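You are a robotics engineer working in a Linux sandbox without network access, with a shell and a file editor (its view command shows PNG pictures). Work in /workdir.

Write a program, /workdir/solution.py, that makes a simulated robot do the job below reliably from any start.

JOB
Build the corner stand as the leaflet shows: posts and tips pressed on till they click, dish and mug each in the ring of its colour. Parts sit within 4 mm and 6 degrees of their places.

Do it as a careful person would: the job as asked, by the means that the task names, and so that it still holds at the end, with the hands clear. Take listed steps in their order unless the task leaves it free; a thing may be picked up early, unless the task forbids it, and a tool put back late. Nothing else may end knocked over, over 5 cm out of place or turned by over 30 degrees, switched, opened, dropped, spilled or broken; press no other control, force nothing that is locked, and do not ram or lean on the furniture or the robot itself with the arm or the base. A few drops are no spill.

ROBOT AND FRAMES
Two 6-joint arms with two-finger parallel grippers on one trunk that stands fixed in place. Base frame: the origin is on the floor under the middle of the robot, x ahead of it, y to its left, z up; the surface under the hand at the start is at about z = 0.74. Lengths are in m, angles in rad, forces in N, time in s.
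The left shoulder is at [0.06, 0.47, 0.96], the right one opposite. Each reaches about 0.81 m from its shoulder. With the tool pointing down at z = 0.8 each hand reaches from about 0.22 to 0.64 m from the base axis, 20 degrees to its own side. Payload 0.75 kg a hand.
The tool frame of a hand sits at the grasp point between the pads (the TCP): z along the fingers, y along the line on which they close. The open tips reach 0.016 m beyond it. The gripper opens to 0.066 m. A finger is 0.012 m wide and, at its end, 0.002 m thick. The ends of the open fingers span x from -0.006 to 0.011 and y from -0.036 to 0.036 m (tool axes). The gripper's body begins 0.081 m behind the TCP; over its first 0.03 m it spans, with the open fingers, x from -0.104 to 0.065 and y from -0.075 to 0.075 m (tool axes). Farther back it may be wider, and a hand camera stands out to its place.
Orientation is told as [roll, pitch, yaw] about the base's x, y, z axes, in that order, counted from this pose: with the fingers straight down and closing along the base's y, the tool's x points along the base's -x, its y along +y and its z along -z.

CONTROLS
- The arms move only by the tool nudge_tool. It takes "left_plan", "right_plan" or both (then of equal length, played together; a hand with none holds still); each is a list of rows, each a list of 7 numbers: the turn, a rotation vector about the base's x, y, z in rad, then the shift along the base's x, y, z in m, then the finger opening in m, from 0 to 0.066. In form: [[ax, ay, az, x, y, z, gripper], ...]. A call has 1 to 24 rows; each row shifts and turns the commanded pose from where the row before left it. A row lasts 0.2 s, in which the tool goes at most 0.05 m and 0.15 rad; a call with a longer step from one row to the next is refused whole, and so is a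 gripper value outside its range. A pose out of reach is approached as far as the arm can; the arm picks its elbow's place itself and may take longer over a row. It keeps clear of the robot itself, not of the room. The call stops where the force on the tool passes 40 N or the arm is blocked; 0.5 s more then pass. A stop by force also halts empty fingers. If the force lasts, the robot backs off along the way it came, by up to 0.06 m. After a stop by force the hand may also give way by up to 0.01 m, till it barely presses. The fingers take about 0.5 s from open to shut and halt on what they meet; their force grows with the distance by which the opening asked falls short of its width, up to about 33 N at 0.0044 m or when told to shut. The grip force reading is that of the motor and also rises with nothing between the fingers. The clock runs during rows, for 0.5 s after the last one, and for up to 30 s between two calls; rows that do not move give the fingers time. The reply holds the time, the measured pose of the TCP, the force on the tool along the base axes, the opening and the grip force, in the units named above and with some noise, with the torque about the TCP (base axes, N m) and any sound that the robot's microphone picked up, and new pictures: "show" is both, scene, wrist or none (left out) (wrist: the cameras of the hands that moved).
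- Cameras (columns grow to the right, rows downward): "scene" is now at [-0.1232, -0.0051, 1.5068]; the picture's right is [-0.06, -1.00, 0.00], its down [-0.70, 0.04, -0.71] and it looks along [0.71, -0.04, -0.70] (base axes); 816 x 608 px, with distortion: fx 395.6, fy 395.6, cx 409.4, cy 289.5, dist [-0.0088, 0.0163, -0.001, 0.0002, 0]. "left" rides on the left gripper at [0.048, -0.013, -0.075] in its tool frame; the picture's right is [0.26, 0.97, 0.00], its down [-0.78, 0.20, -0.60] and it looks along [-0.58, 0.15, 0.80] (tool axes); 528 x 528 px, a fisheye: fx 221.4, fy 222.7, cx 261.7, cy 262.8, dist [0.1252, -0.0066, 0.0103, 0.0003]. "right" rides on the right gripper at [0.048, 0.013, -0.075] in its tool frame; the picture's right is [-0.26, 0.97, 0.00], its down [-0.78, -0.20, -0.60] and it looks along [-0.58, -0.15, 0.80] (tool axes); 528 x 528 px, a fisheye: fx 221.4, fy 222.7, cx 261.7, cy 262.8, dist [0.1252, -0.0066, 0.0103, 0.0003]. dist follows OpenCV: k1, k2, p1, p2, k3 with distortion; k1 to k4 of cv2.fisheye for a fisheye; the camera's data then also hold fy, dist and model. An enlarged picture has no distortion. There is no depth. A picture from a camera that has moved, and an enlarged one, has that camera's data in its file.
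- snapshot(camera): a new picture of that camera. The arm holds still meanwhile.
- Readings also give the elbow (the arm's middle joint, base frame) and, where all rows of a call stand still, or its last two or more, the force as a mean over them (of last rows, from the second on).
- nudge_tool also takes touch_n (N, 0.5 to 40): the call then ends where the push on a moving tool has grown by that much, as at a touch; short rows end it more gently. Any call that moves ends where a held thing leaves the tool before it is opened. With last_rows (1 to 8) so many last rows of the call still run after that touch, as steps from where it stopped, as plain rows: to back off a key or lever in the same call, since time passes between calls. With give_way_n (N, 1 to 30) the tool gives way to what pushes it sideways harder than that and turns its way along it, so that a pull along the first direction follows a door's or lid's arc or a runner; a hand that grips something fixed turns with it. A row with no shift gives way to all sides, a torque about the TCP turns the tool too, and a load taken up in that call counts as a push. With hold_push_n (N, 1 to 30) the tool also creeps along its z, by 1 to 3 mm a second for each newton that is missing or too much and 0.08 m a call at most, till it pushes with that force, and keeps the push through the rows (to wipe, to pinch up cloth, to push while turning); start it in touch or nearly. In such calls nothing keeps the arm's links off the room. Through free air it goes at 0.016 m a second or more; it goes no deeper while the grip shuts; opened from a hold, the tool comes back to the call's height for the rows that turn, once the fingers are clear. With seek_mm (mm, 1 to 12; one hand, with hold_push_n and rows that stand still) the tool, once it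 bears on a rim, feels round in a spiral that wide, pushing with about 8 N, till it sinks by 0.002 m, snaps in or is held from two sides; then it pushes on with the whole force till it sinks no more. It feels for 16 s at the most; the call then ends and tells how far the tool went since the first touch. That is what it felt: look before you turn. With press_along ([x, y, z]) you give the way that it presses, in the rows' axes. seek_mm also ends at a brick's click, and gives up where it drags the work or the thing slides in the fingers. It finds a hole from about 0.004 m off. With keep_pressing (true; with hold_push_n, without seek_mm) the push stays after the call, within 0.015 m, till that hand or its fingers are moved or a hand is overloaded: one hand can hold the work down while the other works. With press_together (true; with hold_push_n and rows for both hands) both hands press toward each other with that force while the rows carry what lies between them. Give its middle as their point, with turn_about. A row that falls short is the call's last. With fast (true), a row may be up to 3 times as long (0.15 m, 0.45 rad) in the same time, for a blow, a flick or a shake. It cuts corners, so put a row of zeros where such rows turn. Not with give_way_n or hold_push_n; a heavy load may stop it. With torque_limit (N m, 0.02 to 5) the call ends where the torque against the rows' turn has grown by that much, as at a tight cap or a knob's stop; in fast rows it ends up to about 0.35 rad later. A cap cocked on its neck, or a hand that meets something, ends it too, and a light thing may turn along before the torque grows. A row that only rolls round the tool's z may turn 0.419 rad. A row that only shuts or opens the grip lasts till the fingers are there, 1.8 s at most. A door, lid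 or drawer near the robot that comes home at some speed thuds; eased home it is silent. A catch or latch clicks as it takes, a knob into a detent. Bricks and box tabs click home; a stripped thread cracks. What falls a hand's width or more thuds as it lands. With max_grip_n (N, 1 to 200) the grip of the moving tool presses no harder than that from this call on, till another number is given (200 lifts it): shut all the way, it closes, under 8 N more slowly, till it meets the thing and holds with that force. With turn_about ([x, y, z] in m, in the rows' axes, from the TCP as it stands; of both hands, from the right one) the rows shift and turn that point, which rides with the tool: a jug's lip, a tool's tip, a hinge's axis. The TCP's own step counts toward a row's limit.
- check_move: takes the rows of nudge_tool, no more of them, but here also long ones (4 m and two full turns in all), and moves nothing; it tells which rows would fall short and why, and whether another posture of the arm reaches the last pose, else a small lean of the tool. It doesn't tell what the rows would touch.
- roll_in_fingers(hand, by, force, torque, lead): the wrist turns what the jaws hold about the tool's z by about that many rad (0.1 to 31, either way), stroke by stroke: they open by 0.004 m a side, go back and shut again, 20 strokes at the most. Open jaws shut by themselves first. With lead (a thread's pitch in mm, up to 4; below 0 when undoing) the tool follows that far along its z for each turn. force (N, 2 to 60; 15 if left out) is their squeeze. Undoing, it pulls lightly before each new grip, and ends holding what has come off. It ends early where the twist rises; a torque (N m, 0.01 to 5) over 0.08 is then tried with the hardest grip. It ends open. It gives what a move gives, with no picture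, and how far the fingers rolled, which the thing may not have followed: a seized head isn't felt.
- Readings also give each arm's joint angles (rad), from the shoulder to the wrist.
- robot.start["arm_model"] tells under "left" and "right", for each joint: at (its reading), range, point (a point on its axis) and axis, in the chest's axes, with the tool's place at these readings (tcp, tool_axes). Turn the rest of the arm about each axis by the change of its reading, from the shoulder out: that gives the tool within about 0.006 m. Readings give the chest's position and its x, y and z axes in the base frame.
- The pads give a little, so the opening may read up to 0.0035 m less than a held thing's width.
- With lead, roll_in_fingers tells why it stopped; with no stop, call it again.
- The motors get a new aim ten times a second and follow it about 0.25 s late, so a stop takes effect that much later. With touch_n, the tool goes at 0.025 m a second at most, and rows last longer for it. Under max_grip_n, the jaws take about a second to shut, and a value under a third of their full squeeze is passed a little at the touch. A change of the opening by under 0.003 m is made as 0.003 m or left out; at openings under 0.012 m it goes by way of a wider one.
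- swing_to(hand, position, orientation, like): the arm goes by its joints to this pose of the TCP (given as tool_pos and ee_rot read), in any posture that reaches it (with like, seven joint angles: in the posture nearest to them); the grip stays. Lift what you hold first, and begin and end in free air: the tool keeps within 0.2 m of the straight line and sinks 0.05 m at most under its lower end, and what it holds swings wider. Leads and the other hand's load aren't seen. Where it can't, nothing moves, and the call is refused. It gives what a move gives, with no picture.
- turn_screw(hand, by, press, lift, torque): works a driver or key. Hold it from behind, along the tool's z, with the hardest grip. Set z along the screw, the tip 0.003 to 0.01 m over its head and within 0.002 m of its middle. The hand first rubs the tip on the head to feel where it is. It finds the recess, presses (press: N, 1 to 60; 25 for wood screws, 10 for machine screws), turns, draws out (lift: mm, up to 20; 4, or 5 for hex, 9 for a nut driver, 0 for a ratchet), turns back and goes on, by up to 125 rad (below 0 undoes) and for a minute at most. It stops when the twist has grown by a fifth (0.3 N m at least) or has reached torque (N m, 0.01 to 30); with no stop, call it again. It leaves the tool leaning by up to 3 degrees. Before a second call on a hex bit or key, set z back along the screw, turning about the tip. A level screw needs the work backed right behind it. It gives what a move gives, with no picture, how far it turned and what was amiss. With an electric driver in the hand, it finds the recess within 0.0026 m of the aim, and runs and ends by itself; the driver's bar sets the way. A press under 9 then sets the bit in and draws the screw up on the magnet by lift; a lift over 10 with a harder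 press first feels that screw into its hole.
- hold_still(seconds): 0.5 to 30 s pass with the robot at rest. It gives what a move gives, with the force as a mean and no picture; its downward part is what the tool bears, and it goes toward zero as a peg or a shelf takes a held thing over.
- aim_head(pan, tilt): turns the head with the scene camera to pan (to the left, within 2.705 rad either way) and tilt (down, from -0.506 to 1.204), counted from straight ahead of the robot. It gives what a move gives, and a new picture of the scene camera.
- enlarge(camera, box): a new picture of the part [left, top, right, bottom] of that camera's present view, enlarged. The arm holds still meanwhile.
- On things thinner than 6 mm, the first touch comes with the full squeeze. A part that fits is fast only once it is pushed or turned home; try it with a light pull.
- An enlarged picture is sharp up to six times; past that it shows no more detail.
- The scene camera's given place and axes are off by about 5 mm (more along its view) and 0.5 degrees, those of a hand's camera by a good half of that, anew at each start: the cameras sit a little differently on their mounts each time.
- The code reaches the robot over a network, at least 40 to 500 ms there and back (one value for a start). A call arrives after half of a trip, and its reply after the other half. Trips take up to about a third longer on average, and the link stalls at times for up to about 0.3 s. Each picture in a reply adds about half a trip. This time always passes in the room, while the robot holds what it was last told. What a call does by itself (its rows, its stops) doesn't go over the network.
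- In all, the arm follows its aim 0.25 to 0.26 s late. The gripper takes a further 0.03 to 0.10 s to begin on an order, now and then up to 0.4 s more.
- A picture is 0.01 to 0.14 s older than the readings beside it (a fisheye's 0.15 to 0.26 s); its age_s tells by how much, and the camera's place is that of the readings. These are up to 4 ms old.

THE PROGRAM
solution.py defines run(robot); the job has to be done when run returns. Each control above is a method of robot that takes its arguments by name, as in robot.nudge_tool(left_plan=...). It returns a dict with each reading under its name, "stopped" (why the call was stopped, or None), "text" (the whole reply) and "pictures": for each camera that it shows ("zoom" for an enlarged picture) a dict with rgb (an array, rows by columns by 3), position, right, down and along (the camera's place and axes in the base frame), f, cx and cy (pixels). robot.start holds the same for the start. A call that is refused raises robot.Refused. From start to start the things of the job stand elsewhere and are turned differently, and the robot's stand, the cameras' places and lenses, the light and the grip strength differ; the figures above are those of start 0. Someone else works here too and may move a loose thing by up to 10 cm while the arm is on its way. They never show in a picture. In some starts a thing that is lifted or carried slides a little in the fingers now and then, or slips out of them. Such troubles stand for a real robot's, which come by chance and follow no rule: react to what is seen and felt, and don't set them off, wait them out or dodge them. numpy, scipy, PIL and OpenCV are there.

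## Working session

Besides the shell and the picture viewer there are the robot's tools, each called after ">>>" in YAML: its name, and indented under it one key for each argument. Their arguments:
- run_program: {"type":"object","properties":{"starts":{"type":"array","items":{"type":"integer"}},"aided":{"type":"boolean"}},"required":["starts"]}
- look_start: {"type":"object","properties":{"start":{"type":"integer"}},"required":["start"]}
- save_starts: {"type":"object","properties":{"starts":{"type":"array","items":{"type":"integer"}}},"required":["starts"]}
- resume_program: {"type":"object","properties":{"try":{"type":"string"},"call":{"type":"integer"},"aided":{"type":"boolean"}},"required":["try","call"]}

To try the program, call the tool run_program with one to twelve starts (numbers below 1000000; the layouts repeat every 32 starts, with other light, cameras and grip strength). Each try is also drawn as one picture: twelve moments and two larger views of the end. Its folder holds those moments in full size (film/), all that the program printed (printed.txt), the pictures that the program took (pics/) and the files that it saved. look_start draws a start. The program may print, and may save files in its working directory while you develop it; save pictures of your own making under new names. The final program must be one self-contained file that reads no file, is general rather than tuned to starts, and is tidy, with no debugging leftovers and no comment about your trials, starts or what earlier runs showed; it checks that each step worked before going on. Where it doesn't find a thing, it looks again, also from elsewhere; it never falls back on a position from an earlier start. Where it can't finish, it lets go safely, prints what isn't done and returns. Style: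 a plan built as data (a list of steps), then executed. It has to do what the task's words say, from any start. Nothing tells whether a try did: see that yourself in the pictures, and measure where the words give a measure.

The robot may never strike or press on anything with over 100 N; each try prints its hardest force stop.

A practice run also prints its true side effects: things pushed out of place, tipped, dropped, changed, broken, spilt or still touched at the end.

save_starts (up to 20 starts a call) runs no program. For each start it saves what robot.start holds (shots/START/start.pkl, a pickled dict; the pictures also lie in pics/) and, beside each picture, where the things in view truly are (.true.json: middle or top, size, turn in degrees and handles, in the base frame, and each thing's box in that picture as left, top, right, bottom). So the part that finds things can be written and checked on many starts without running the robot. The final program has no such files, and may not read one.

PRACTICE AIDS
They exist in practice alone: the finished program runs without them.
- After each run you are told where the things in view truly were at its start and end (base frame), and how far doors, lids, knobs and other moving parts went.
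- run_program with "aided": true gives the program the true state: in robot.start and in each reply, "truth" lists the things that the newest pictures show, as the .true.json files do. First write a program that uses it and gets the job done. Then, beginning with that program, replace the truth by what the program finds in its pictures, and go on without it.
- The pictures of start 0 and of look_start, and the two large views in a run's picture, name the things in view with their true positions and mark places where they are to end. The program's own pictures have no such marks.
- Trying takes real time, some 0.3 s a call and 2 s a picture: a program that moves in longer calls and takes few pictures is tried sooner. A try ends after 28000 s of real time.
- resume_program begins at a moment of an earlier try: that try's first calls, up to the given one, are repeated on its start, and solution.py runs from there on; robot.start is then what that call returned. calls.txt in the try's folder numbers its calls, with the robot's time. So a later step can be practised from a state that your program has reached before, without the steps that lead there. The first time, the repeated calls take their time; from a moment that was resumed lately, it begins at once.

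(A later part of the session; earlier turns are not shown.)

```bash
cd /workdir && ls && ls dev src && wc -l src/*.py && cat dev/cfg.json
```

```text
dev
old
pics
runs
shots
solution.py
src
start0
dev:
__pycache__
both.sh
brief.sh
cal1.py
cal2.py
calls.py
cfg.json
core.py
devlib.py
endtruth.py
exp.py
found10.pk
found13.pk
found15.pk
found18.pk
found2.pk
found21.pk
found25.pk
found3.pk
found30.pk
found31.pk
found4.pk
found7.pk
hover.py
kin.pkl
m1.py
mont.py
patch.py
prof.py
refit.py
runner.py
shapes_dev.py
show.py
stiff.pk
stub.py
sub.py
t1.py
t10.py
t11.py
t12.py
t13.py
t14.py
t15.py
t16.py
t17.py
t18.py
t19.py
t2.py
t20.py
t21.py
t22.py
t23.py
t24.py
t25.py
t26.py
t3.py
t4.py
t5.py
t6.py
t7.py
t8.py
t9.py
tipstats.py
tiptruth.py
tops.py
v8.py
v9.py

src:
a_geom.py
b_solids.py
c_shapes.py
d_vision.py
e_arm.py
f_scene.py
g_routes.py
h_job.py
   88 src/a_geom.py
  190 src/b_solids.py
  118 src/c_shapes.py
  313 src/d_vision.py
  239 src/e_arm.py
  339 src/f_scene.py
  250 src/g_routes.py
  423 src/h_job.py
 1960 total
{"dump":1,"patch":1,"experiment":1,"resume":[["029_start13",538],["029_start11",588],["029_start4",587],["029_start19",591]]}
```

```bash
cd /workdir && cat src/a_geom.py src/b_solids.py src/c_shapes.py
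```

```text
import collections
import functools
import itertools
from typing import NamedTuple

import cv2
import numpy as np
from scipy.linalg import block_diag
from scipy.ndimage import gaussian_filter1d
from scipy.spatial import ConvexHull
from scipy.spatial.transform import Rotation


class Trouble(Exception):
    """A step did not go as planned."""


# ----------------------------------------------------------------------------
# Poses (4 x 4 matrices in the base frame)
# ----------------------------------------------------------------------------

X, Y, Z = range(3)
UP = np.array([0.0, 0.0, 1.0])
CUBE = np.array(list(itertools.product((-1, 1), repeat=3)))
DISC = np.mgrid[-1:1:51j, -1:1:51j].reshape(2, -1).T
inv, norm = np.linalg.inv, np.linalg.norm


def turn(vector):
    return cv2.Rodrigues(np.array(vector, float))[0]


def pose(position=(0, 0, 0), axes=np.eye(3)):
    frames = np.zeros(np.shape(position)[:-1] + (4, 4)) + np.eye(4)
    frames[..., :3, :3], frames[..., :3, 3] = axes, position
    return frames


def about(axis, angles):
    """Turns about the X, Y or Z axis."""
    frames = np.zeros(np.shape(angles) + (4, 4)) + np.eye(4)
    a, b = (axis + 1) % 3, (axis + 2) % 3
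    frames[..., a, a] = frames[..., b, b] = np.cos(angles)
    frames[..., b, a], frames[..., a, b] = np.sin(angles), -np.sin(angles)
    return frames


def all_round(count):
    return about(Z, np.arange(count) * 2 * np.pi / count)


def raised(frames, height):
    return pose(np.multiply.outer(height, UP)) @ frames


def apply(frames, points):
    points = np.asarray(points, float)
    if frames.ndim == 2:
        return points @ frames[:3, :3].T + frames[:3, 3]
    return points @ np.swapaxes(frames[:, :3, :3], 1, 2) + frames[:, None, :3, 3]


def twisted(frame, twist):
    """The frame shifted by twist[:3] and turned by twist[3:] about its origin."""
    return pose(frame[:3, 3] + twist[:3], turn(twist[3:]) @ frame[:3, :3])


def twist_between(start, goal):
    return np.r_[goal[:3, 3] - start[:3, 3], Rotation.from_matrix(goal[:3, :3] @ start[:3, :3].T).as_rotvec()]


def unit(vectors):
    vectors = np.asarray(vectors, float)
    return vectors / np.maximum(norm(vectors, axis=-1, keepdims=True), 1e-12)


def swing(a, b):
    """The shortest turn that takes direction a to direction b."""
    axis = np.cross(a, b)
    return turn(unit(axis) * np.arctan2(norm(axis), np.dot(a, b)))


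def spread(shift, tilt, height=None, yaw=None):
    """The covariance of a twist."""
    return np.diag(np.array([shift, shift, shift if height is None else height,
                             tilt, tilt, tilt if yaw is None else yaw]) ** 2)




# ----------------------------------------------------------------------------
# Solids: they cast rays, give their edges and tell how near a point is
# ----------------------------------------------------------------------------

# How each material looks: brightness (steel has none of its own), orange against blue, green.
LOOKS = {
    "table": (0.62, 0.18, 0.03), "tray": (0.52, 0.0, 0.0), "marble": (0.63, 0.02, 0.0),
    "white": (0.65, 0.01, 0.0), "bamboo": (0.57, 0.32, 0.02), "end grain": (0.6, 0.25, 0.02),
    "steel": (np.nan, 0.02, 0.0), "mirrored bamboo": (0.51, 0.26, 0.02), "hole": (0.45, 0.0, 0.0),
    "blue": (0.58, -0.33, -0.02), "green": (0.55, 0.02, 0.26),
    "robot": (0.42, 0.0, 0.0), "finger": (0.45, 0.04, 0.0), "paper": (0.63, 0.04, 0.01), "room": (0.60, 0.04, 0.0),
    "table or tray": (0.57, 0.09, 0.015), "blue inside": (0.52, -0.34, -0.02), "green inside": (0.46, 0.02, 0.24)}
MATERIAL = {name: number for number, name in enumerate(LOOKS)}
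LOOK = np.array(list(LOOKS.values()))
WOODEN = np.isin(list(LOOKS), ("table", "bamboo", "end grain"))
# Materials whose look varies, and the only ones against which their edges can be relied on.
FICKLE = {"robot": (), "room": ("blue", "green"), "steel": ("bamboo", "end grain", "mirrored bamboo")}


class Lathe:
    """A body of revolution about an upright axis; the profile lists (radius, height, material)."""

    def __init__(self, profile, centre=(0.0, 0.0)):
        self.centre = np.array([*centre, 0.0])
        self.r, self.z = np.array([p[:2] for p in profile], float).T
        self.materials = [MATERIAL[p[2]] for p in profile[1:]]

    def bands(self):
        return zip(self.r[:-1], self.z[:-1], self.r[1:], self.z[1:], self.materials)

    def corners(self):
        reach = self.r.max()
        return self.centre + list(itertools.product((-reach, reach), (-reach, reach),
                                                    (self.z.min(), self.z.max())))

    def cast(self, eye, rays):
        ex, ey, ez = eye - self.centre
        dx, dy, dz = rays.T
        depth, seen = np.full(len(rays), np.inf), np.zeros(len(rays), int)
        for r0, z0, r1, z1, material in self.bands():
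            with np.errstate(all="ignore"):
                if z0 == z1:
                    t = (z0 - ez) / dz
                    r = np.hypot(ex + t * dx, ey + t * dy)
                    hits = [(t, (r - r0) * (r - r1) <= 0)]
                else:
                    slope = (r1 - r0) / (z1 - z0)
                    r = r0 + slope * (ez - z0)
                    a = dx * dx + dy * dy - (slope * dz) ** 2
                    b = ex * dx + ey * dy - r * slope * dz
                    root = np.sqrt(b * b - a * (ex * ex + ey * ey - r * r))
                    hits = [(t, (ez + t * dz - z0) * (ez + t * dz - z1) <= 0)
                            for t in ((-b - root) / a, (-b + root) / a)]
                for t, within in hits:
                    nearer = within & (t > 0) & (t < depth)
                    depth[nearer], seen[nearer] = t[nearer], material
        return depth, seen

    def edges(self, eye, spacing):
        """Points and directions along the rings and along the outline as seen from eye."""
        for r, z in set(zip(self.r, self.z)):
            if r > 0:
                angle = np.linspace(0, 2 * np.pi, max(12, int(2 * np.pi * r / spacing)), False)
                out = np.stack([np.cos(angle), np.sin(angle), 0 * angle], -1)
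                yield self.centre + r * out + z * UP, np.cross(UP, out)
        ex, ey, ez = eye - self.centre
        for r0, z0, r1, z1, _ in self.bands():
            if z0 == z1:
                continue
            slope = (r1 - r0) / (z1 - z0)
            cosine = (r0 + slope * (ez - z0)) / max(np.hypot(ex, ey), 1e-9)
            count = round(np.hypot(r1 - r0, z1 - z0) / spacing)
            if abs(cosine) < 1 and count:
                share = ((np.arange(count) + 0.5) / count)[:, None]
                for side in (-1, 1):
                    angle = np.arctan2(ey, ex) + side * np.arccos(cosine)
                    out = np.array([np.cos(angle), np.sin(angle), 0.0])
                    a, b = r0 * out + z0 * UP, r1 * out + z1 * UP
                    yield self.centre + a + share * (b - a), np.tile(unit(b - a), (count, 1))


class Block:
    """The convex hull of some points; a hollow is a second block cut out of it from above."""

    def __init__(self, points, material, outlines=(), hollow=None):
        self.points = np.array(points, float)
        self.planes = np.unique(ConvexHull(self.points).equations.round(7), axis=0)
        self.material, self.outlines, self.hollow = MATERIAL[material], outlines, hollow

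    def corners(self):
        return self.points

    def crossing(self, eye, rays):
        """Where the rays enter and leave the hull."""
        height = self.planes[:, :3] @ eye + self.planes[:, 3]
        rate = rays @ self.planes[:, :3].T
        t = -height / np.where(rate == 0, 1e-12, rate)
        return np.where(rate < 0, t, -np.inf).max(1), np.where(rate >= 0, t, np.inf).min(1)

    def cast(self, eye, rays):
        enter, leave = self.crossing(eye, rays)
        if self.hollow:
            start, end = self.hollow.crossing(eye, rays)
            enter = np.where((start <= enter) & (enter < end), end, enter)
        return np.where((0 < enter) & (enter < leave), enter, np.inf), np.full(len(rays), self.material)

    def edges(self, eye, spacing):
        for line in self.outlines:
            for a, b in zip(line[:-1], line[1:]):
                count = max(1, round(norm(b - a) / spacing))
                share = ((np.arange(count) + 0.5) / count)[:, None]
                yield a + share * (b - a), np.tile(unit(b - a), (count, 1))


def box(x, y, z, material):
    return Block(list(itertools.product(x, y, z)), material)


def level(outline, z):
    return np.c_[outline, np.full(len(outline), z)]


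class Thing:
    """A rigid body with a pose; it moves with its holder: a hand, or the part that it has been put on."""

    def __init__(self, kind, frame, solids=None):
        self.kind, self.pose, self.holder = kind, frame, None
        self.fast = self.home = False  # whether it has clicked, and whether it is known to sit as it should
        self.reshape(solids or SHAPES[kind])

    def reshape(self, solids):
        self.solids = solids
        corners = np.vstack([solid.corners() for solid in solids])
        self.middle = (corners.min(0) + corners.max(0)) / 2
        self.size = norm(corners - self.middle, axis=1).max()

    @property
    def place(self):
        return self.pose[:3, 3]

    @property
    def centre(self):
        return apply(self.pose, self.middle)

    @property
    def in_hand(self):
        return self.holder is not None and self.holder.kind == "hand"

    @property
    def lies(self):
        return abs(self.pose[2, 2]) < 0.5

    @property
    def corners(self):
        return apply(self.pose, np.vstack([solid.corners() for solid in self.solids]))

    @property
    def root(self):
        return self.holder.root if self.holder else self

    def moves_with(self, body):
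        return body is self or (self.holder is not None and self.holder.moves_with(body))


def cast(things, eye, rays):
    """For each ray: how far it goes, the material it meets and the index of that thing."""
    depth = np.full(len(rays), np.inf)
    material, owner = np.full(len(rays), MATERIAL["room"]), np.full(len(rays), -1)
    for index, thing in enumerate(things):
        offset = thing.centre - eye
        near = np.flatnonzero(offset @ offset - np.maximum(rays @ offset, 0) ** 2 < thing.size ** 2)
        if not len(near):
            continue
        local_eye, local_rays = apply(inv(thing.pose), eye), rays[near] @ thing.pose[:3, :3]
        for solid in thing.solids:
            t, seen = solid.cast(local_eye, local_rays)
            nearer = t < depth[near]
            which = near[nearer]
            depth[which], material[which], owner[which] = t[nearer], seen[nearer], index
    return depth, material, owner


def heights(things, spots):
    """For each spot on the table: how high the things over it reach, and the index of the topmost one."""
    eye = np.array([0.5, 0.0, 1000.0])
    rays = unit(level(spots, TABLE_TOP) - eye)
    depth, _, owner = cast(things, eye, rays)
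    return np.maximum(eye[2] + rays[:, 2] * depth, TABLE_TOP), owner


# ----------------------------------------------------------------------------
# The things of the job. A thing's origin lies in its underside: on the axis of
# a round one, and at the square corner of the base and the shelves.
# ----------------------------------------------------------------------------

TABLE_TOP = 0.74
SLAB_TOP, POST_RISE, SHELF_FLOOR, STUD_FOOT, WALL = 0.020, 0.085, 0.014, 0.017, 0.003
PEGS = [(0.014, 0.014), (0.014, 0.1235), (0.1235, 0.014)]
RING = (0.064, 0.064)


def quadrant(inset):
    """The outline of the base and the shelves, moved inward by inset."""
    points = np.vstack([(0, 0), 0.1403 * about(Z, np.linspace(0, np.pi / 2, 13))[:, :2, X]])
    after = unit(np.roll(points, -1, 0) - points)[:, ::-1] * [-1, 1]
    before = np.roll(after, 1, 0)
    return points + inset * (after + before) / (1 + (after * before).sum(1, keepdims=True))


def oblong(inset):
    """The outline of a tray, moved inward by inset."""
    corners = np.array([(1, 1), (-1, 1), (-1, -1), (1, -1)]) * (0.159, 0.083)
    angles = np.add.outer(np.arange(4), (0, 0.5, 1)).ravel() * np.pi / 2
    return np.repeat(corners, 3, 0) + (0.012 - inset) * about(Z, angles)[:, :2, X]


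def slab(material, outline, sections, hollow=None):
    """A block through an outline at several (inset, height)."""
    loops = [level(outline(inset), z)[np.r_[0:len(outline(0)), 0]] for inset, z in sections]
    return Block(np.vstack(loops), material, loops, hollow)


def turned(material, profile, centre=(0.0, 0.0)):
    return Lathe([(r, z, material) for r, z in profile], centre)


def cup(colour, outer, inner, height):
    return Lathe([(0, 0.002, None), (outer, 0.002, colour), (outer, height, colour), (inner, height, colour),
                  (inner, 0.005, f"{colour} inside"), (0, 0.005, f"{colour} inside")])


def shelf(colour, outer, inner, stud_radius, stud_top):
    hollow = slab("white", quadrant, [(WALL, SHELF_FLOOR), (WALL, 0.07)])
    ring = [(outer, SHELF_FLOOR), (outer, 0.0193), (inner, 0.0193), (inner, SHELF_FLOOR)]
    stud = [(0, 0), (0.01, 0), (0.01, STUD_FOOT), (stud_radius, STUD_FOOT), (stud_radius, stud_top), (0, stud_top)]
    return [slab("white", quadrant, [(0, 0.0105), (0, 0.0257)], hollow), turned(colour, ring, RING),
            *[turned("white", stud, peg) for peg in PEGS]]


SHEET = np.array([(0.142, 0.21, 0.265), (0, 0.21, 0.003), (0, -0.21, 0.003), (0.142, -0.21, 0.265)])
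SHAPES = {
    "table": [box((-0.2, 0.6), (-0.65, 0.65), (-0.03, 0), "table")],  # from midway between the trays
    "tray": [slab("tray", oblong, [(0.006, 0), (0, 0.005), (0, 0.007), (0.0045, 0.011)],
                  hollow=slab("tray", oblong, [(0.007, 0.005), (0.007, 0.06)]))],
    "tray pin": [turned("tray", [(0.005, 0), (0.005, 0.009), (0, 0.009)])],
    "leaflet": [Block(np.vstack([SHEET, SHEET + (0.0002, 0, 0)]), "paper", [SHEET])],
    "base": [slab("marble", quadrant, [(0, 0.003), (0, 0.0194)]),
             *[turned("steel", [(0.005, 0.0194), (0.005, 0.032), (0, 0.032)], peg) for peg in PEGS]],
    "soap shelf": shelf("blue", 0.0334, 0.0302, 0.005, 0.029),
    "mug shelf": shelf("green", 0.0294, 0.0262, 0.004, 0.026),
    "post": [Lathe([(0, 0, None), (0.009, 0, "steel"), (0.009, 0.0123, "steel"), (0.009, POST_RISE, "bamboo"),
                    (0.004, POST_RISE, "end grain"), (0.004, 0.0925, "mirrored bamboo"),
                    (0.0025, 0.094, "steel"), (0, 0.094, "steel")])],
    "tip": [Lathe([(0, 0, None), (0.0045, 0, "hole"), (0.009, 0, "end grain"), (0.009, 0.007, "bamboo"),
                   (0.0099, 0.014, "bamboo"), (0.0079, 0.0194, "bamboo"), (0, 0.022, "end grain")])],
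    "dish": [cup("blue", 0.028, 0.025, 0.0232)],
    "mug": [cup("green", 0.0237, 0.0208, 0.0747)]}
STOCK = {"tray": 2, "leaflet": 1, "soap shelf": 1, "mug shelf": 1, "base": 1, "post": 6, "mug": 1, "dish": 1, "tip": 3}
ROUND = ("post", "tip", "dish", "mug")
FLAT = ("base", "soap shelf", "mug shelf")
PARTS = FLAT + ROUND
LYING_RADIUS = {"post": 0.009, "tip": 0.0095, "mug": 0.024}


def upright(kind, count):
    """Poses of a thing that stands with its middle over the origin, turned all round."""
    return all_round(count) @ pose(-Thing(kind, pose()).middle * (1, 1, 0))


def lying(kind, count):
    """Poses of a round thing that lies with its middle over the origin, turned all round."""
    return raised(all_round(count) @ about(Y, np.pi / 2) @ pose(-Thing(kind, pose()).middle), LYING_RADIUS[kind])


# ----------------------------------------------------------------------------
# The robot's own shape
# ----------------------------------------------------------------------------

# Sections through a finger in the tool's frame: its extent in x, its extent outward from the gap, and z.
FINGER = [((-0.0015, 0.0082), (0.0005, 0.0023), 0.0155), ((-0.0138, 0.0156), (0.0037, 0.017), -0.02),
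          ((-0.029, 0.029), (0.006, 0.028), -0.05), ((-0.029, 0.029), (0.007, 0.029), -0.08)]
FINGER_BACK = np.array([0.003, 0.006, 0.003])  # a point on the flat outer side of a shut finger
WRIST_TO_TRUNK = 0.195  # the least distance of a wrist from the trunk's axis


def finger_sections(side, gap):
    return [np.array([(x, side * (gap / 2 + y), z) for x in xs for y in ys]) for xs, ys, z in FINGER]


def fingertips(gap, material):
    return [Block(np.vstack([end, root]), material, [np.array([root[3], end[3], end[2], end[0], root[0]])])
            for end, root, *_ in (finger_sections(side, gap) for side in (-1, 1))]


def hand_solids(side, gap):
    camera = -0.013 * side
    return [*fingertips(gap, "robot"),
            *[Block(np.vstack(finger_sections(finger, gap)[1:]), "robot") for finger in (-1, 1)],
            box((-0.02, 0.02), (-0.076, 0.076), (-0.108, -0.079), "robot"),
            box((-0.035, 0.035), (-0.038, 0.038), (-0.23, -0.09), "robot"),
            box((-0.115, -0.035), (-0.024, 0.024), (-0.147, -0.098), "robot"),
            box((0.044, 0.064), (camera - 0.01, camera + 0.01), (-0.092, -0.072), "robot")]


def limb_solids(joints):
    return [Block(np.vstack([a + 0.028 * CUBE, b + 0.028 * CUBE]), "robot") for a, b in zip(joints, joints[1:])]
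```

```bash
cd /workdir && cat src/d_vision.py
```

```text
# ----------------------------------------------------------------------------
# Pictures, and fitting the models' edges to them
# ----------------------------------------------------------------------------

GRADIENT_UNIT = 1e-4


def camera_pose(picture):
    u, _, v = np.linalg.svd(np.array([picture["right"], picture["down"], picture["along"]], float).T)
    return pose(picture["position"], u @ v)


def features(rgb):
    """Brightness, orange against blue and green, on the scale of LOOKS."""
    red, green, blue = np.moveaxis(np.float32(rgb), -1, 0)
    total = red + green + blue + 30
    return np.stack([0.12 * np.log(total / 3), (red - blue) / total, (green - (red + blue) / 2) / total], -1)


def sample(image, pixels):
    flat = np.asarray(pixels, np.float32).reshape(-1, 2)
    grid = np.resize(flat, (len(flat) // 1024 + 1, 1024, 2))
    values = cv2.remap(image, grid, None, cv2.INTER_LINEAR, borderMode=cv2.BORDER_REPLICATE)
    return values.reshape(-1, image.shape[2])[:len(flat)].reshape(*np.shape(pixels)[:-1], image.shape[2])


class Rig:
    """What a camera rides on."""

    def __init__(self, frame):
        self.pose = frame


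class View:
    """A picture taken by a camera that sits at `mount` on `rig`."""

    def __init__(self, picture, rig, mount=np.eye(4)):
        self.rig, self.mount = rig, mount
        self.focal = np.array([picture["f"], picture.get("fy", picture["f"])], float)
        self.middle = np.array([picture["cx"], picture["cy"]], float)
        self.model, self.dist = picture.get("model"), picture.get("dist")
        self.rgb = np.ascontiguousarray(picture["rgb"], np.uint8)
        self.size = np.array(self.rgb.shape[1::-1])
        self.gradients = {}

    @property
    def pose(self):
        return self.rig.pose @ self.mount

    @property
    def eye(self):
        return self.pose[:3, 3]

    def project(self, points):
        p = apply(inv(self.pose), points)
        if self.model == "fisheye":
            angle = np.arctan2(np.hypot(p[..., :1], p[..., 1:2]), p[..., 2:])
            xy = unit(p[..., :2]) * angle * np.polyval([*self.dist[::-1], 1], angle ** 2)
        else:
            xy = p[..., :2] / np.maximum(p[..., 2:], 1e-4)
            if self.model:
                k1, k2, p1, p2, k3 = self.dist
                r2 = np.minimum((xy ** 2).sum(-1, keepdims=True), 4.0)
                xy = xy * (np.polyval([k3, k2, k1, 1], r2) + 2 * xy @ [[p2], [p1]]) + r2 * [p2, p1]
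        return xy * self.focal + self.middle

    def rays(self, pixels):
        xy = (pixels - self.middle) / self.focal
        if self.model == "fisheye":
            angles = np.linspace(0, 1.7, 600)
            angle = np.interp(norm(xy, axis=1), angles * np.polyval([*self.dist[::-1], 1], angles ** 2), angles)
            local = np.c_[unit(xy) * np.sin(angle)[:, None], np.cos(angle)]
        else:
            if self.model:
                xy = cv2.undistortPoints(xy[:, None], np.eye(3), np.array(self.dist, float))[:, 0]
            local = unit(np.c_[xy, np.ones(len(xy))])
        return local @ self.pose[:3, :3].T

    def shows(self, pixels, border=4):
        inside = ((pixels > border) & (pixels < self.size - 1 - border)).all(-1)
        if self.model == "fisheye":
            inside &= norm(pixels - self.middle, axis=-1) < 275
        return inside

    def scale_at(self, point):
        """About how many pixels a metre takes at that point."""
        return self.focal[0] / norm(point - self.eye)

    def detail(self, point):
        """The same, but nothing where the point is not in the picture."""
        return self.scale_at(point) * self.shows(self.project(point), 15)

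    def gradient(self, blur):
        """The steps of the features along the rows and the columns, as high as they are at an edge.

        It takes little memory: it counts in whole GRADIENT_UNITs, and is the smaller the more it is blurred.
        """
        if blur not in self.gradients:
            down, right = np.gradient(cv2.GaussianBlur(features(self.rgb), (0, 0), blur), axis=(0, 1))
            steps = np.dstack([right, down]) * float(2.5 * np.hypot(blur, 1) / GRADIENT_UNIT)
            self.gradients[blur] = cv2.resize(steps, (self.size // int(blur)).tolist()).astype(np.int16)
        return self.gradients[blur]


class Edges:
    """The points of a thing's edges at which a view should show a change of colour."""

    def __init__(self, view, thing, things, spacing=5.0):
        self.view, self.thing = view, thing
        eye, scale = view.eye, view.scale_at(thing.centre)
        pieces = [piece for solid in thing.solids
                  for piece in solid.edges(apply(inv(thing.pose), eye), max(spacing / scale, 0.0006))]
        local, along = (np.vstack(part) for part in zip(*pieces))
        points, along = apply(thing.pose, local), along @ thing.pose[:3, :3].T
        shown = view.shows(view.project(points)) & ((points - eye) @ view.pose[:3, Z] > 0.005)
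        local, points, along = local[shown], points[shown], along[shown]
        across = unit(np.cross(points - eye, along))
        beside = points + np.multiply.outer([-2.5 / scale - 0.0003, -0.0003, 0.0003, 2.5 / scale + 0.0003], across)
        depth, material, owner = (a.reshape(4, -1) for a in cast(things, eye, unit(beside - eye).reshape(-1, 3)))
        changes = np.nan_to_num(np.diff(LOOK[material], axis=0))
        change, (before, size, after) = changes[1], norm(changes, axis=2)
        front = np.argmin(depth[1:3], axis=0) + 1, np.arange(len(points))
        wooden = WOODEN[material].all(0)
        keep = ((owner[front] == things.index(thing)) & (abs(depth[front] - norm(points - eye, axis=1)) < 0.008)
                & (size > 0.05) & (np.maximum(before, after) < np.where(wooden, 0.6, 0.35) * size))
        for fickle, foils in FICKLE.items():
            keep &= (material != MATERIAL[fickle]).all(0) | np.isin(material, [MATERIAL[foil] for foil in foils]).any(0)
        self.local, self.change, self.wooden = local[keep], change[keep], wooden[keep]
        self.outward = -np.diff((owner[1:3, keep] == things.index(thing)).astype(int), axis=0)[0]
        self.pixels = self.targets = view.project(points[keep])
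        self.normals = unit(view.project(points[keep] + 1e-4 * along[keep]) - self.pixels)[:, ::-1] * [1, -1]
        side = view.project(points[keep] + 1e-4 * across[keep]) - self.pixels
        self.normals *= np.sign((side * self.normals).sum(1, keepdims=True))
        self.found = np.zeros(len(self.local), bool)

    def __len__(self):
        return len(self.local)

    def strength(self, steps, some=slice(None)):
        """The share of the expected change that is in these steps; between two kinds of wood any change counts."""
        change = np.float32(self.change[some])
        expected = (steps * (change / (change ** 2).sum(1, keepdims=True))).sum(-1)
        return np.where(self.wooden[some], np.hypot(2 * steps[..., 0], steps[..., 1]) / 0.13, expected)

    def search(self, reach):
        """Looks up to `reach` pixels across each edge for the change of colour."""
        offsets = np.arange(-reach - 4, reach + 4.1, 0.5)[:, None]
        line, along = self.pixels + offsets[..., None] * self.normals, self.normals[:, ::-1] * [1, -1]
        strip = np.mean([sample(self.view.rgb, line + k * along) for k in (-1.5, 0, 1.5)], axis=0)
        step = self.strength(8 * gaussian_filter1d(features(strip), 2.0, axis=0, order=1))
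        peak = (step >= np.roll(step, 1, 0)) & (step > np.roll(step, -1, 0)) & (abs(offsets) <= reach)
        merit = np.where(peak, np.minimum(step, 1.2) * np.exp(-(offsets / (1.3 * reach)) ** 2), 0)
        best, points = merit.argmax(0), np.arange(len(self))
        self.found = (merit[best, points] > 0) & (step[best, points] > 0.17)
        # The features tell which edge it is, but lean toward its dark side: the plain colours tell where it lies.
        slope = norm(gaussian_filter1d(strip, 1.5, axis=0, order=1), axis=-1)
        best = np.where(abs(offsets - offsets[best, 0]) <= 1.5, slope, 0).argmax(0).clip(1, len(offsets) - 2)
        before, top, after = (slope[best + k, points] for k in (-1, 0, 1))
        offset = offsets[best, 0] + 0.25 * np.clip((before - after) / np.minimum(before - 2 * top + after, -1e-9), -1, 1)
        self.targets = self.pixels + np.where(self.found, offset, 0)[:, None] * self.normals

    def errors(self):
        return ((self.targets - self.view.project(apply(self.thing.pose, self.local))) * self.normals).sum(1)

    def contrast(self, gradient, pixels, some=slice(None)):
        """For each set of places of the points: how well the edges show there, 1 at best."""
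        steps = sample(gradient, (pixels + 0.5) * (gradient.shape[1::-1] / self.view.size) - 0.5)
        x, y = np.float32(GRADIENT_UNIT * self.normals[some]).T[..., None]
        across = self.strength(x * steps[..., :3] + y * steps[..., 3:], some)
        along = self.strength(y * steps[..., :3] - x * steps[..., 3:], some)
        return np.clip(2.5 * (across - abs(along)), -0.3, 1).mean(-1)

    def motion(self, body):
        """How the points move in the picture with a twist of a body."""
        sign = self.thing.moves_with(body) - (body is self.view.rig)
        if not sign:
            return np.zeros((len(self), 2, 6))
        points = apply(self.thing.pose, self.local)
        here = self.view.project(points)
        shift = np.stack([self.view.project(points + 1e-5 * axis) - here for axis in np.eye(3)], -1) / 1e-5
        return sign * np.concatenate([shift, np.cross((points - body.pose[:3, 3])[:, None], shift)], -1)

    def slopes(self, free):
        """How the errors fall with a twist of each free body."""
        return np.hstack([np.einsum("ij,ijk->ik", self.normals, self.motion(body)) for body in free])


def all_edges(views, things, subjects):
    return [edges for view in views for thing in subjects if len(edges := Edges(view, thing, things))]


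def likeness(views, things, subjects):
    """How well the subjects' edges show in the pictures (1 at best), and how many points of them are in sight."""
    edges = all_edges(views, things, subjects)
    count = sum(map(len, edges))
    return sum(len(e) * e.contrast(e.view.gradient(1), e.pixels) for e in edges) / (count + 3), count


def move_body(body, twist, things):
    """Twists a body, and with it what it holds."""
    before = body.pose
    body.pose = twisted(before, twist)
    for thing in things:
        if thing is not body and thing.moves_with(body):
            thing.pose = body.pose @ inv(before) @ thing.pose


def hunt(views, things, subjects, body, covariance, effort=1.0):
    """Tries many likely twists of a body, and applies the one that lays the edges best on the pictures."""
    edges = all_edges(views, things, subjects)
    if not edges:
        return
    some = slice(None, None, sum(map(len, edges)) // 200 + 1)
    root = np.linalg.cholesky(covariance)
    motions = [e.motion(body)[some] @ root for e in edges]
    shares = np.array([len(m) for m in motions]) / sum(map(len, motions))
    random, best = np.random.default_rng(0), np.zeros((1, 6))
    for width, count in zip((1.3, 0.45, 0.2, 0.1), (effort * np.array([4000, 2000, 1000, 1000])).astype(int)):
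        tries = np.vstack([best, np.resize(best, (count, 6)) + width * random.standard_normal((count, 6))])
        score = -0.004 * (tries ** 2).sum(1)
        for e, motion, share in zip(edges, motions, shares):
            blur = 2 ** int(np.log2(np.clip(width * np.median(norm(motion, axis=(1, 2))) / 2.5, 1, 8)))
            for batch in np.array_split(np.arange(len(tries)), len(tries) // 1000 + 1):
                pixels = e.pixels[some] + np.tensordot(tries[batch], motion, (1, 2))
                score[batch] += share * e.contrast(e.view.gradient(blur), pixels, some)
        best = tries[np.argsort(-score)[:25]]
    move_body(body, root @ best[0], things)


def fit(views, things, subjects, priors, reaches=(8, 5, 3), starts=None):
    """Moves the bodies in `priors` (body: covariance) till the subjects' edges lie on the pictures.

    `starts` has the poses from which some priors count. Returns the covariance of each body.
    """
    free = list(priors)
    firmness = block_diag(*[inv(priors[body]) for body in free])
    moved = np.concatenate([twist_between((starts or {}).get(body, body.pose), body.pose) for body in free])
    for reach in reaches:
        edges = all_edges(views, things, subjects)
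        for e in edges:
            e.search(reach)
        slopes = [e.slopes(free) for e in edges]
        for width in (0.6 * reach, 0.35 * reach, 0.25 * reach):
            normal, pull = firmness.copy(), -firmness @ moved
            for e, slope in zip(edges, slopes):
                noise = np.hypot(1.0, 0.00025 * e.view.scale_at(e.thing.centre))
                errors = e.errors()
                weight = e.found / (1 + (errors / width) ** 2) ** 2 / noise ** 2
                # A whole outline may show a little too wide or too narrow: that tells nothing of the distance.
                swell = weight * e.outward
                weighted = slope.T * weight - np.outer(slope.T @ swell, swell) / (swell @ e.outward + 2 / noise ** 2)
                normal += weighted @ slope
                pull += weighted @ errors
            step = np.linalg.solve(normal, pull)
            moved = moved + step
            for body, twist in zip(free, step.reshape(-1, 6)):
                move_body(body, twist, things)
    covariance = inv(normal)
    return {body: covariance[6 * k:6 * k + 6, 6 * k:6 * k + 6] for k, body in enumerate(free)}


def scan(view, things, floors, kind, attitudes, within):
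    """Scores and poses at which one more thing, resting on one of the floors, would fit the picture."""
    grid = np.mgrid[0:view.size[1]:3, 0:view.size[0]:3][::-1]
    pixels = grid.reshape(2, -1).T
    rays = view.rays(pixels)
    depth, material, _ = cast(floors, view.eye, rays)
    spots = view.eye + rays * np.minimum(depth, 9)[:, None]
    explained = np.isfinite(cast([thing for thing in things if thing not in floors], view.eye, rays)[0])
    explained = cv2.dilate(explained.reshape(grid.shape[1:]).astype(np.float32), np.ones((3, 3)))
    gradient = view.gradient(1.5 if kind in ROUND else 2.5)
    gradient = gradient * (1 - cv2.resize(explained, gradient.shape[1::-1]))[..., None]
    usable = np.flatnonzero(view.shows(pixels) & within(spots))
    patches = np.c_[pixels // (0.25 * view.focal), material][usable]
    guesses = []
    for patch in np.unique(patches, axis=0):
        places = spots[usable[(patches == patch).all(1)]]
        middle, floor = places.mean(0), "table or tray" if kind == "base" else list(LOOKS)[int(patch[2])]
        backdrop = Thing("floor", pose(middle), [box((-2, 2), (-2, 2), (-0.02, 0), floor)])
        for attitude in attitudes:
            thing = Thing(kind, pose(middle) @ attitude)
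            edges = Edges(view, thing, [thing, backdrop], 3.0)
            if len(edges) < 10:
                continue
            points, shifts = apply(thing.pose, edges.local), places - middle
            for count, keep in ((14, len(shifts) // 30 + 10), (60, 25)):
                some = slice(None, None, max(1, len(points) // count))
                scores = edges.contrast(gradient, view.project(points[some] + shifts[:, None]), some)
                order = np.argsort(-scores)[:keep]
                shifts, scores = shifts[order], scores[order]
            guesses += zip(scores, pose(shifts) @ thing.pose)
    return guesses


def colouring(view, things, thing):
    """How well a view shows a thing's colours; the base must not show a shelf's ring, nor a tray the table's wood."""
    pixels = view.project(thing.centre) + thing.size * view.scale_at(thing.centre) * DISC
    pixels = pixels[view.shows(pixels)]
    _, material, owner = cast(things, view.eye, view.rays(pixels))
    own, shown = owner == things.index(thing), features(sample(view.rgb, pixels))[:, 1:]
    if not own.any():
        return 1.0
    orange, green = shown[own].T
    if thing.kind == "base":
        return max(0, 1 - 20 * np.mean((orange < -0.15) | (green > 0.12)))
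    if thing.kind == "tray":
        return np.clip(1.5 - 2 * np.mean(orange > np.percentile(shown[:, 0], (10, 75)).mean()), 0, 1)
    hues = LOOK[material[own], 1:]
    coloured = norm(hues, axis=1) > 0.2
    right = coloured & ((shown[own] * hues).sum(1) > 0.35 * (hues ** 2).sum(1))
    return min(1, 1.3 * (right.sum() + 1) / (coloured.sum() + 1))
```

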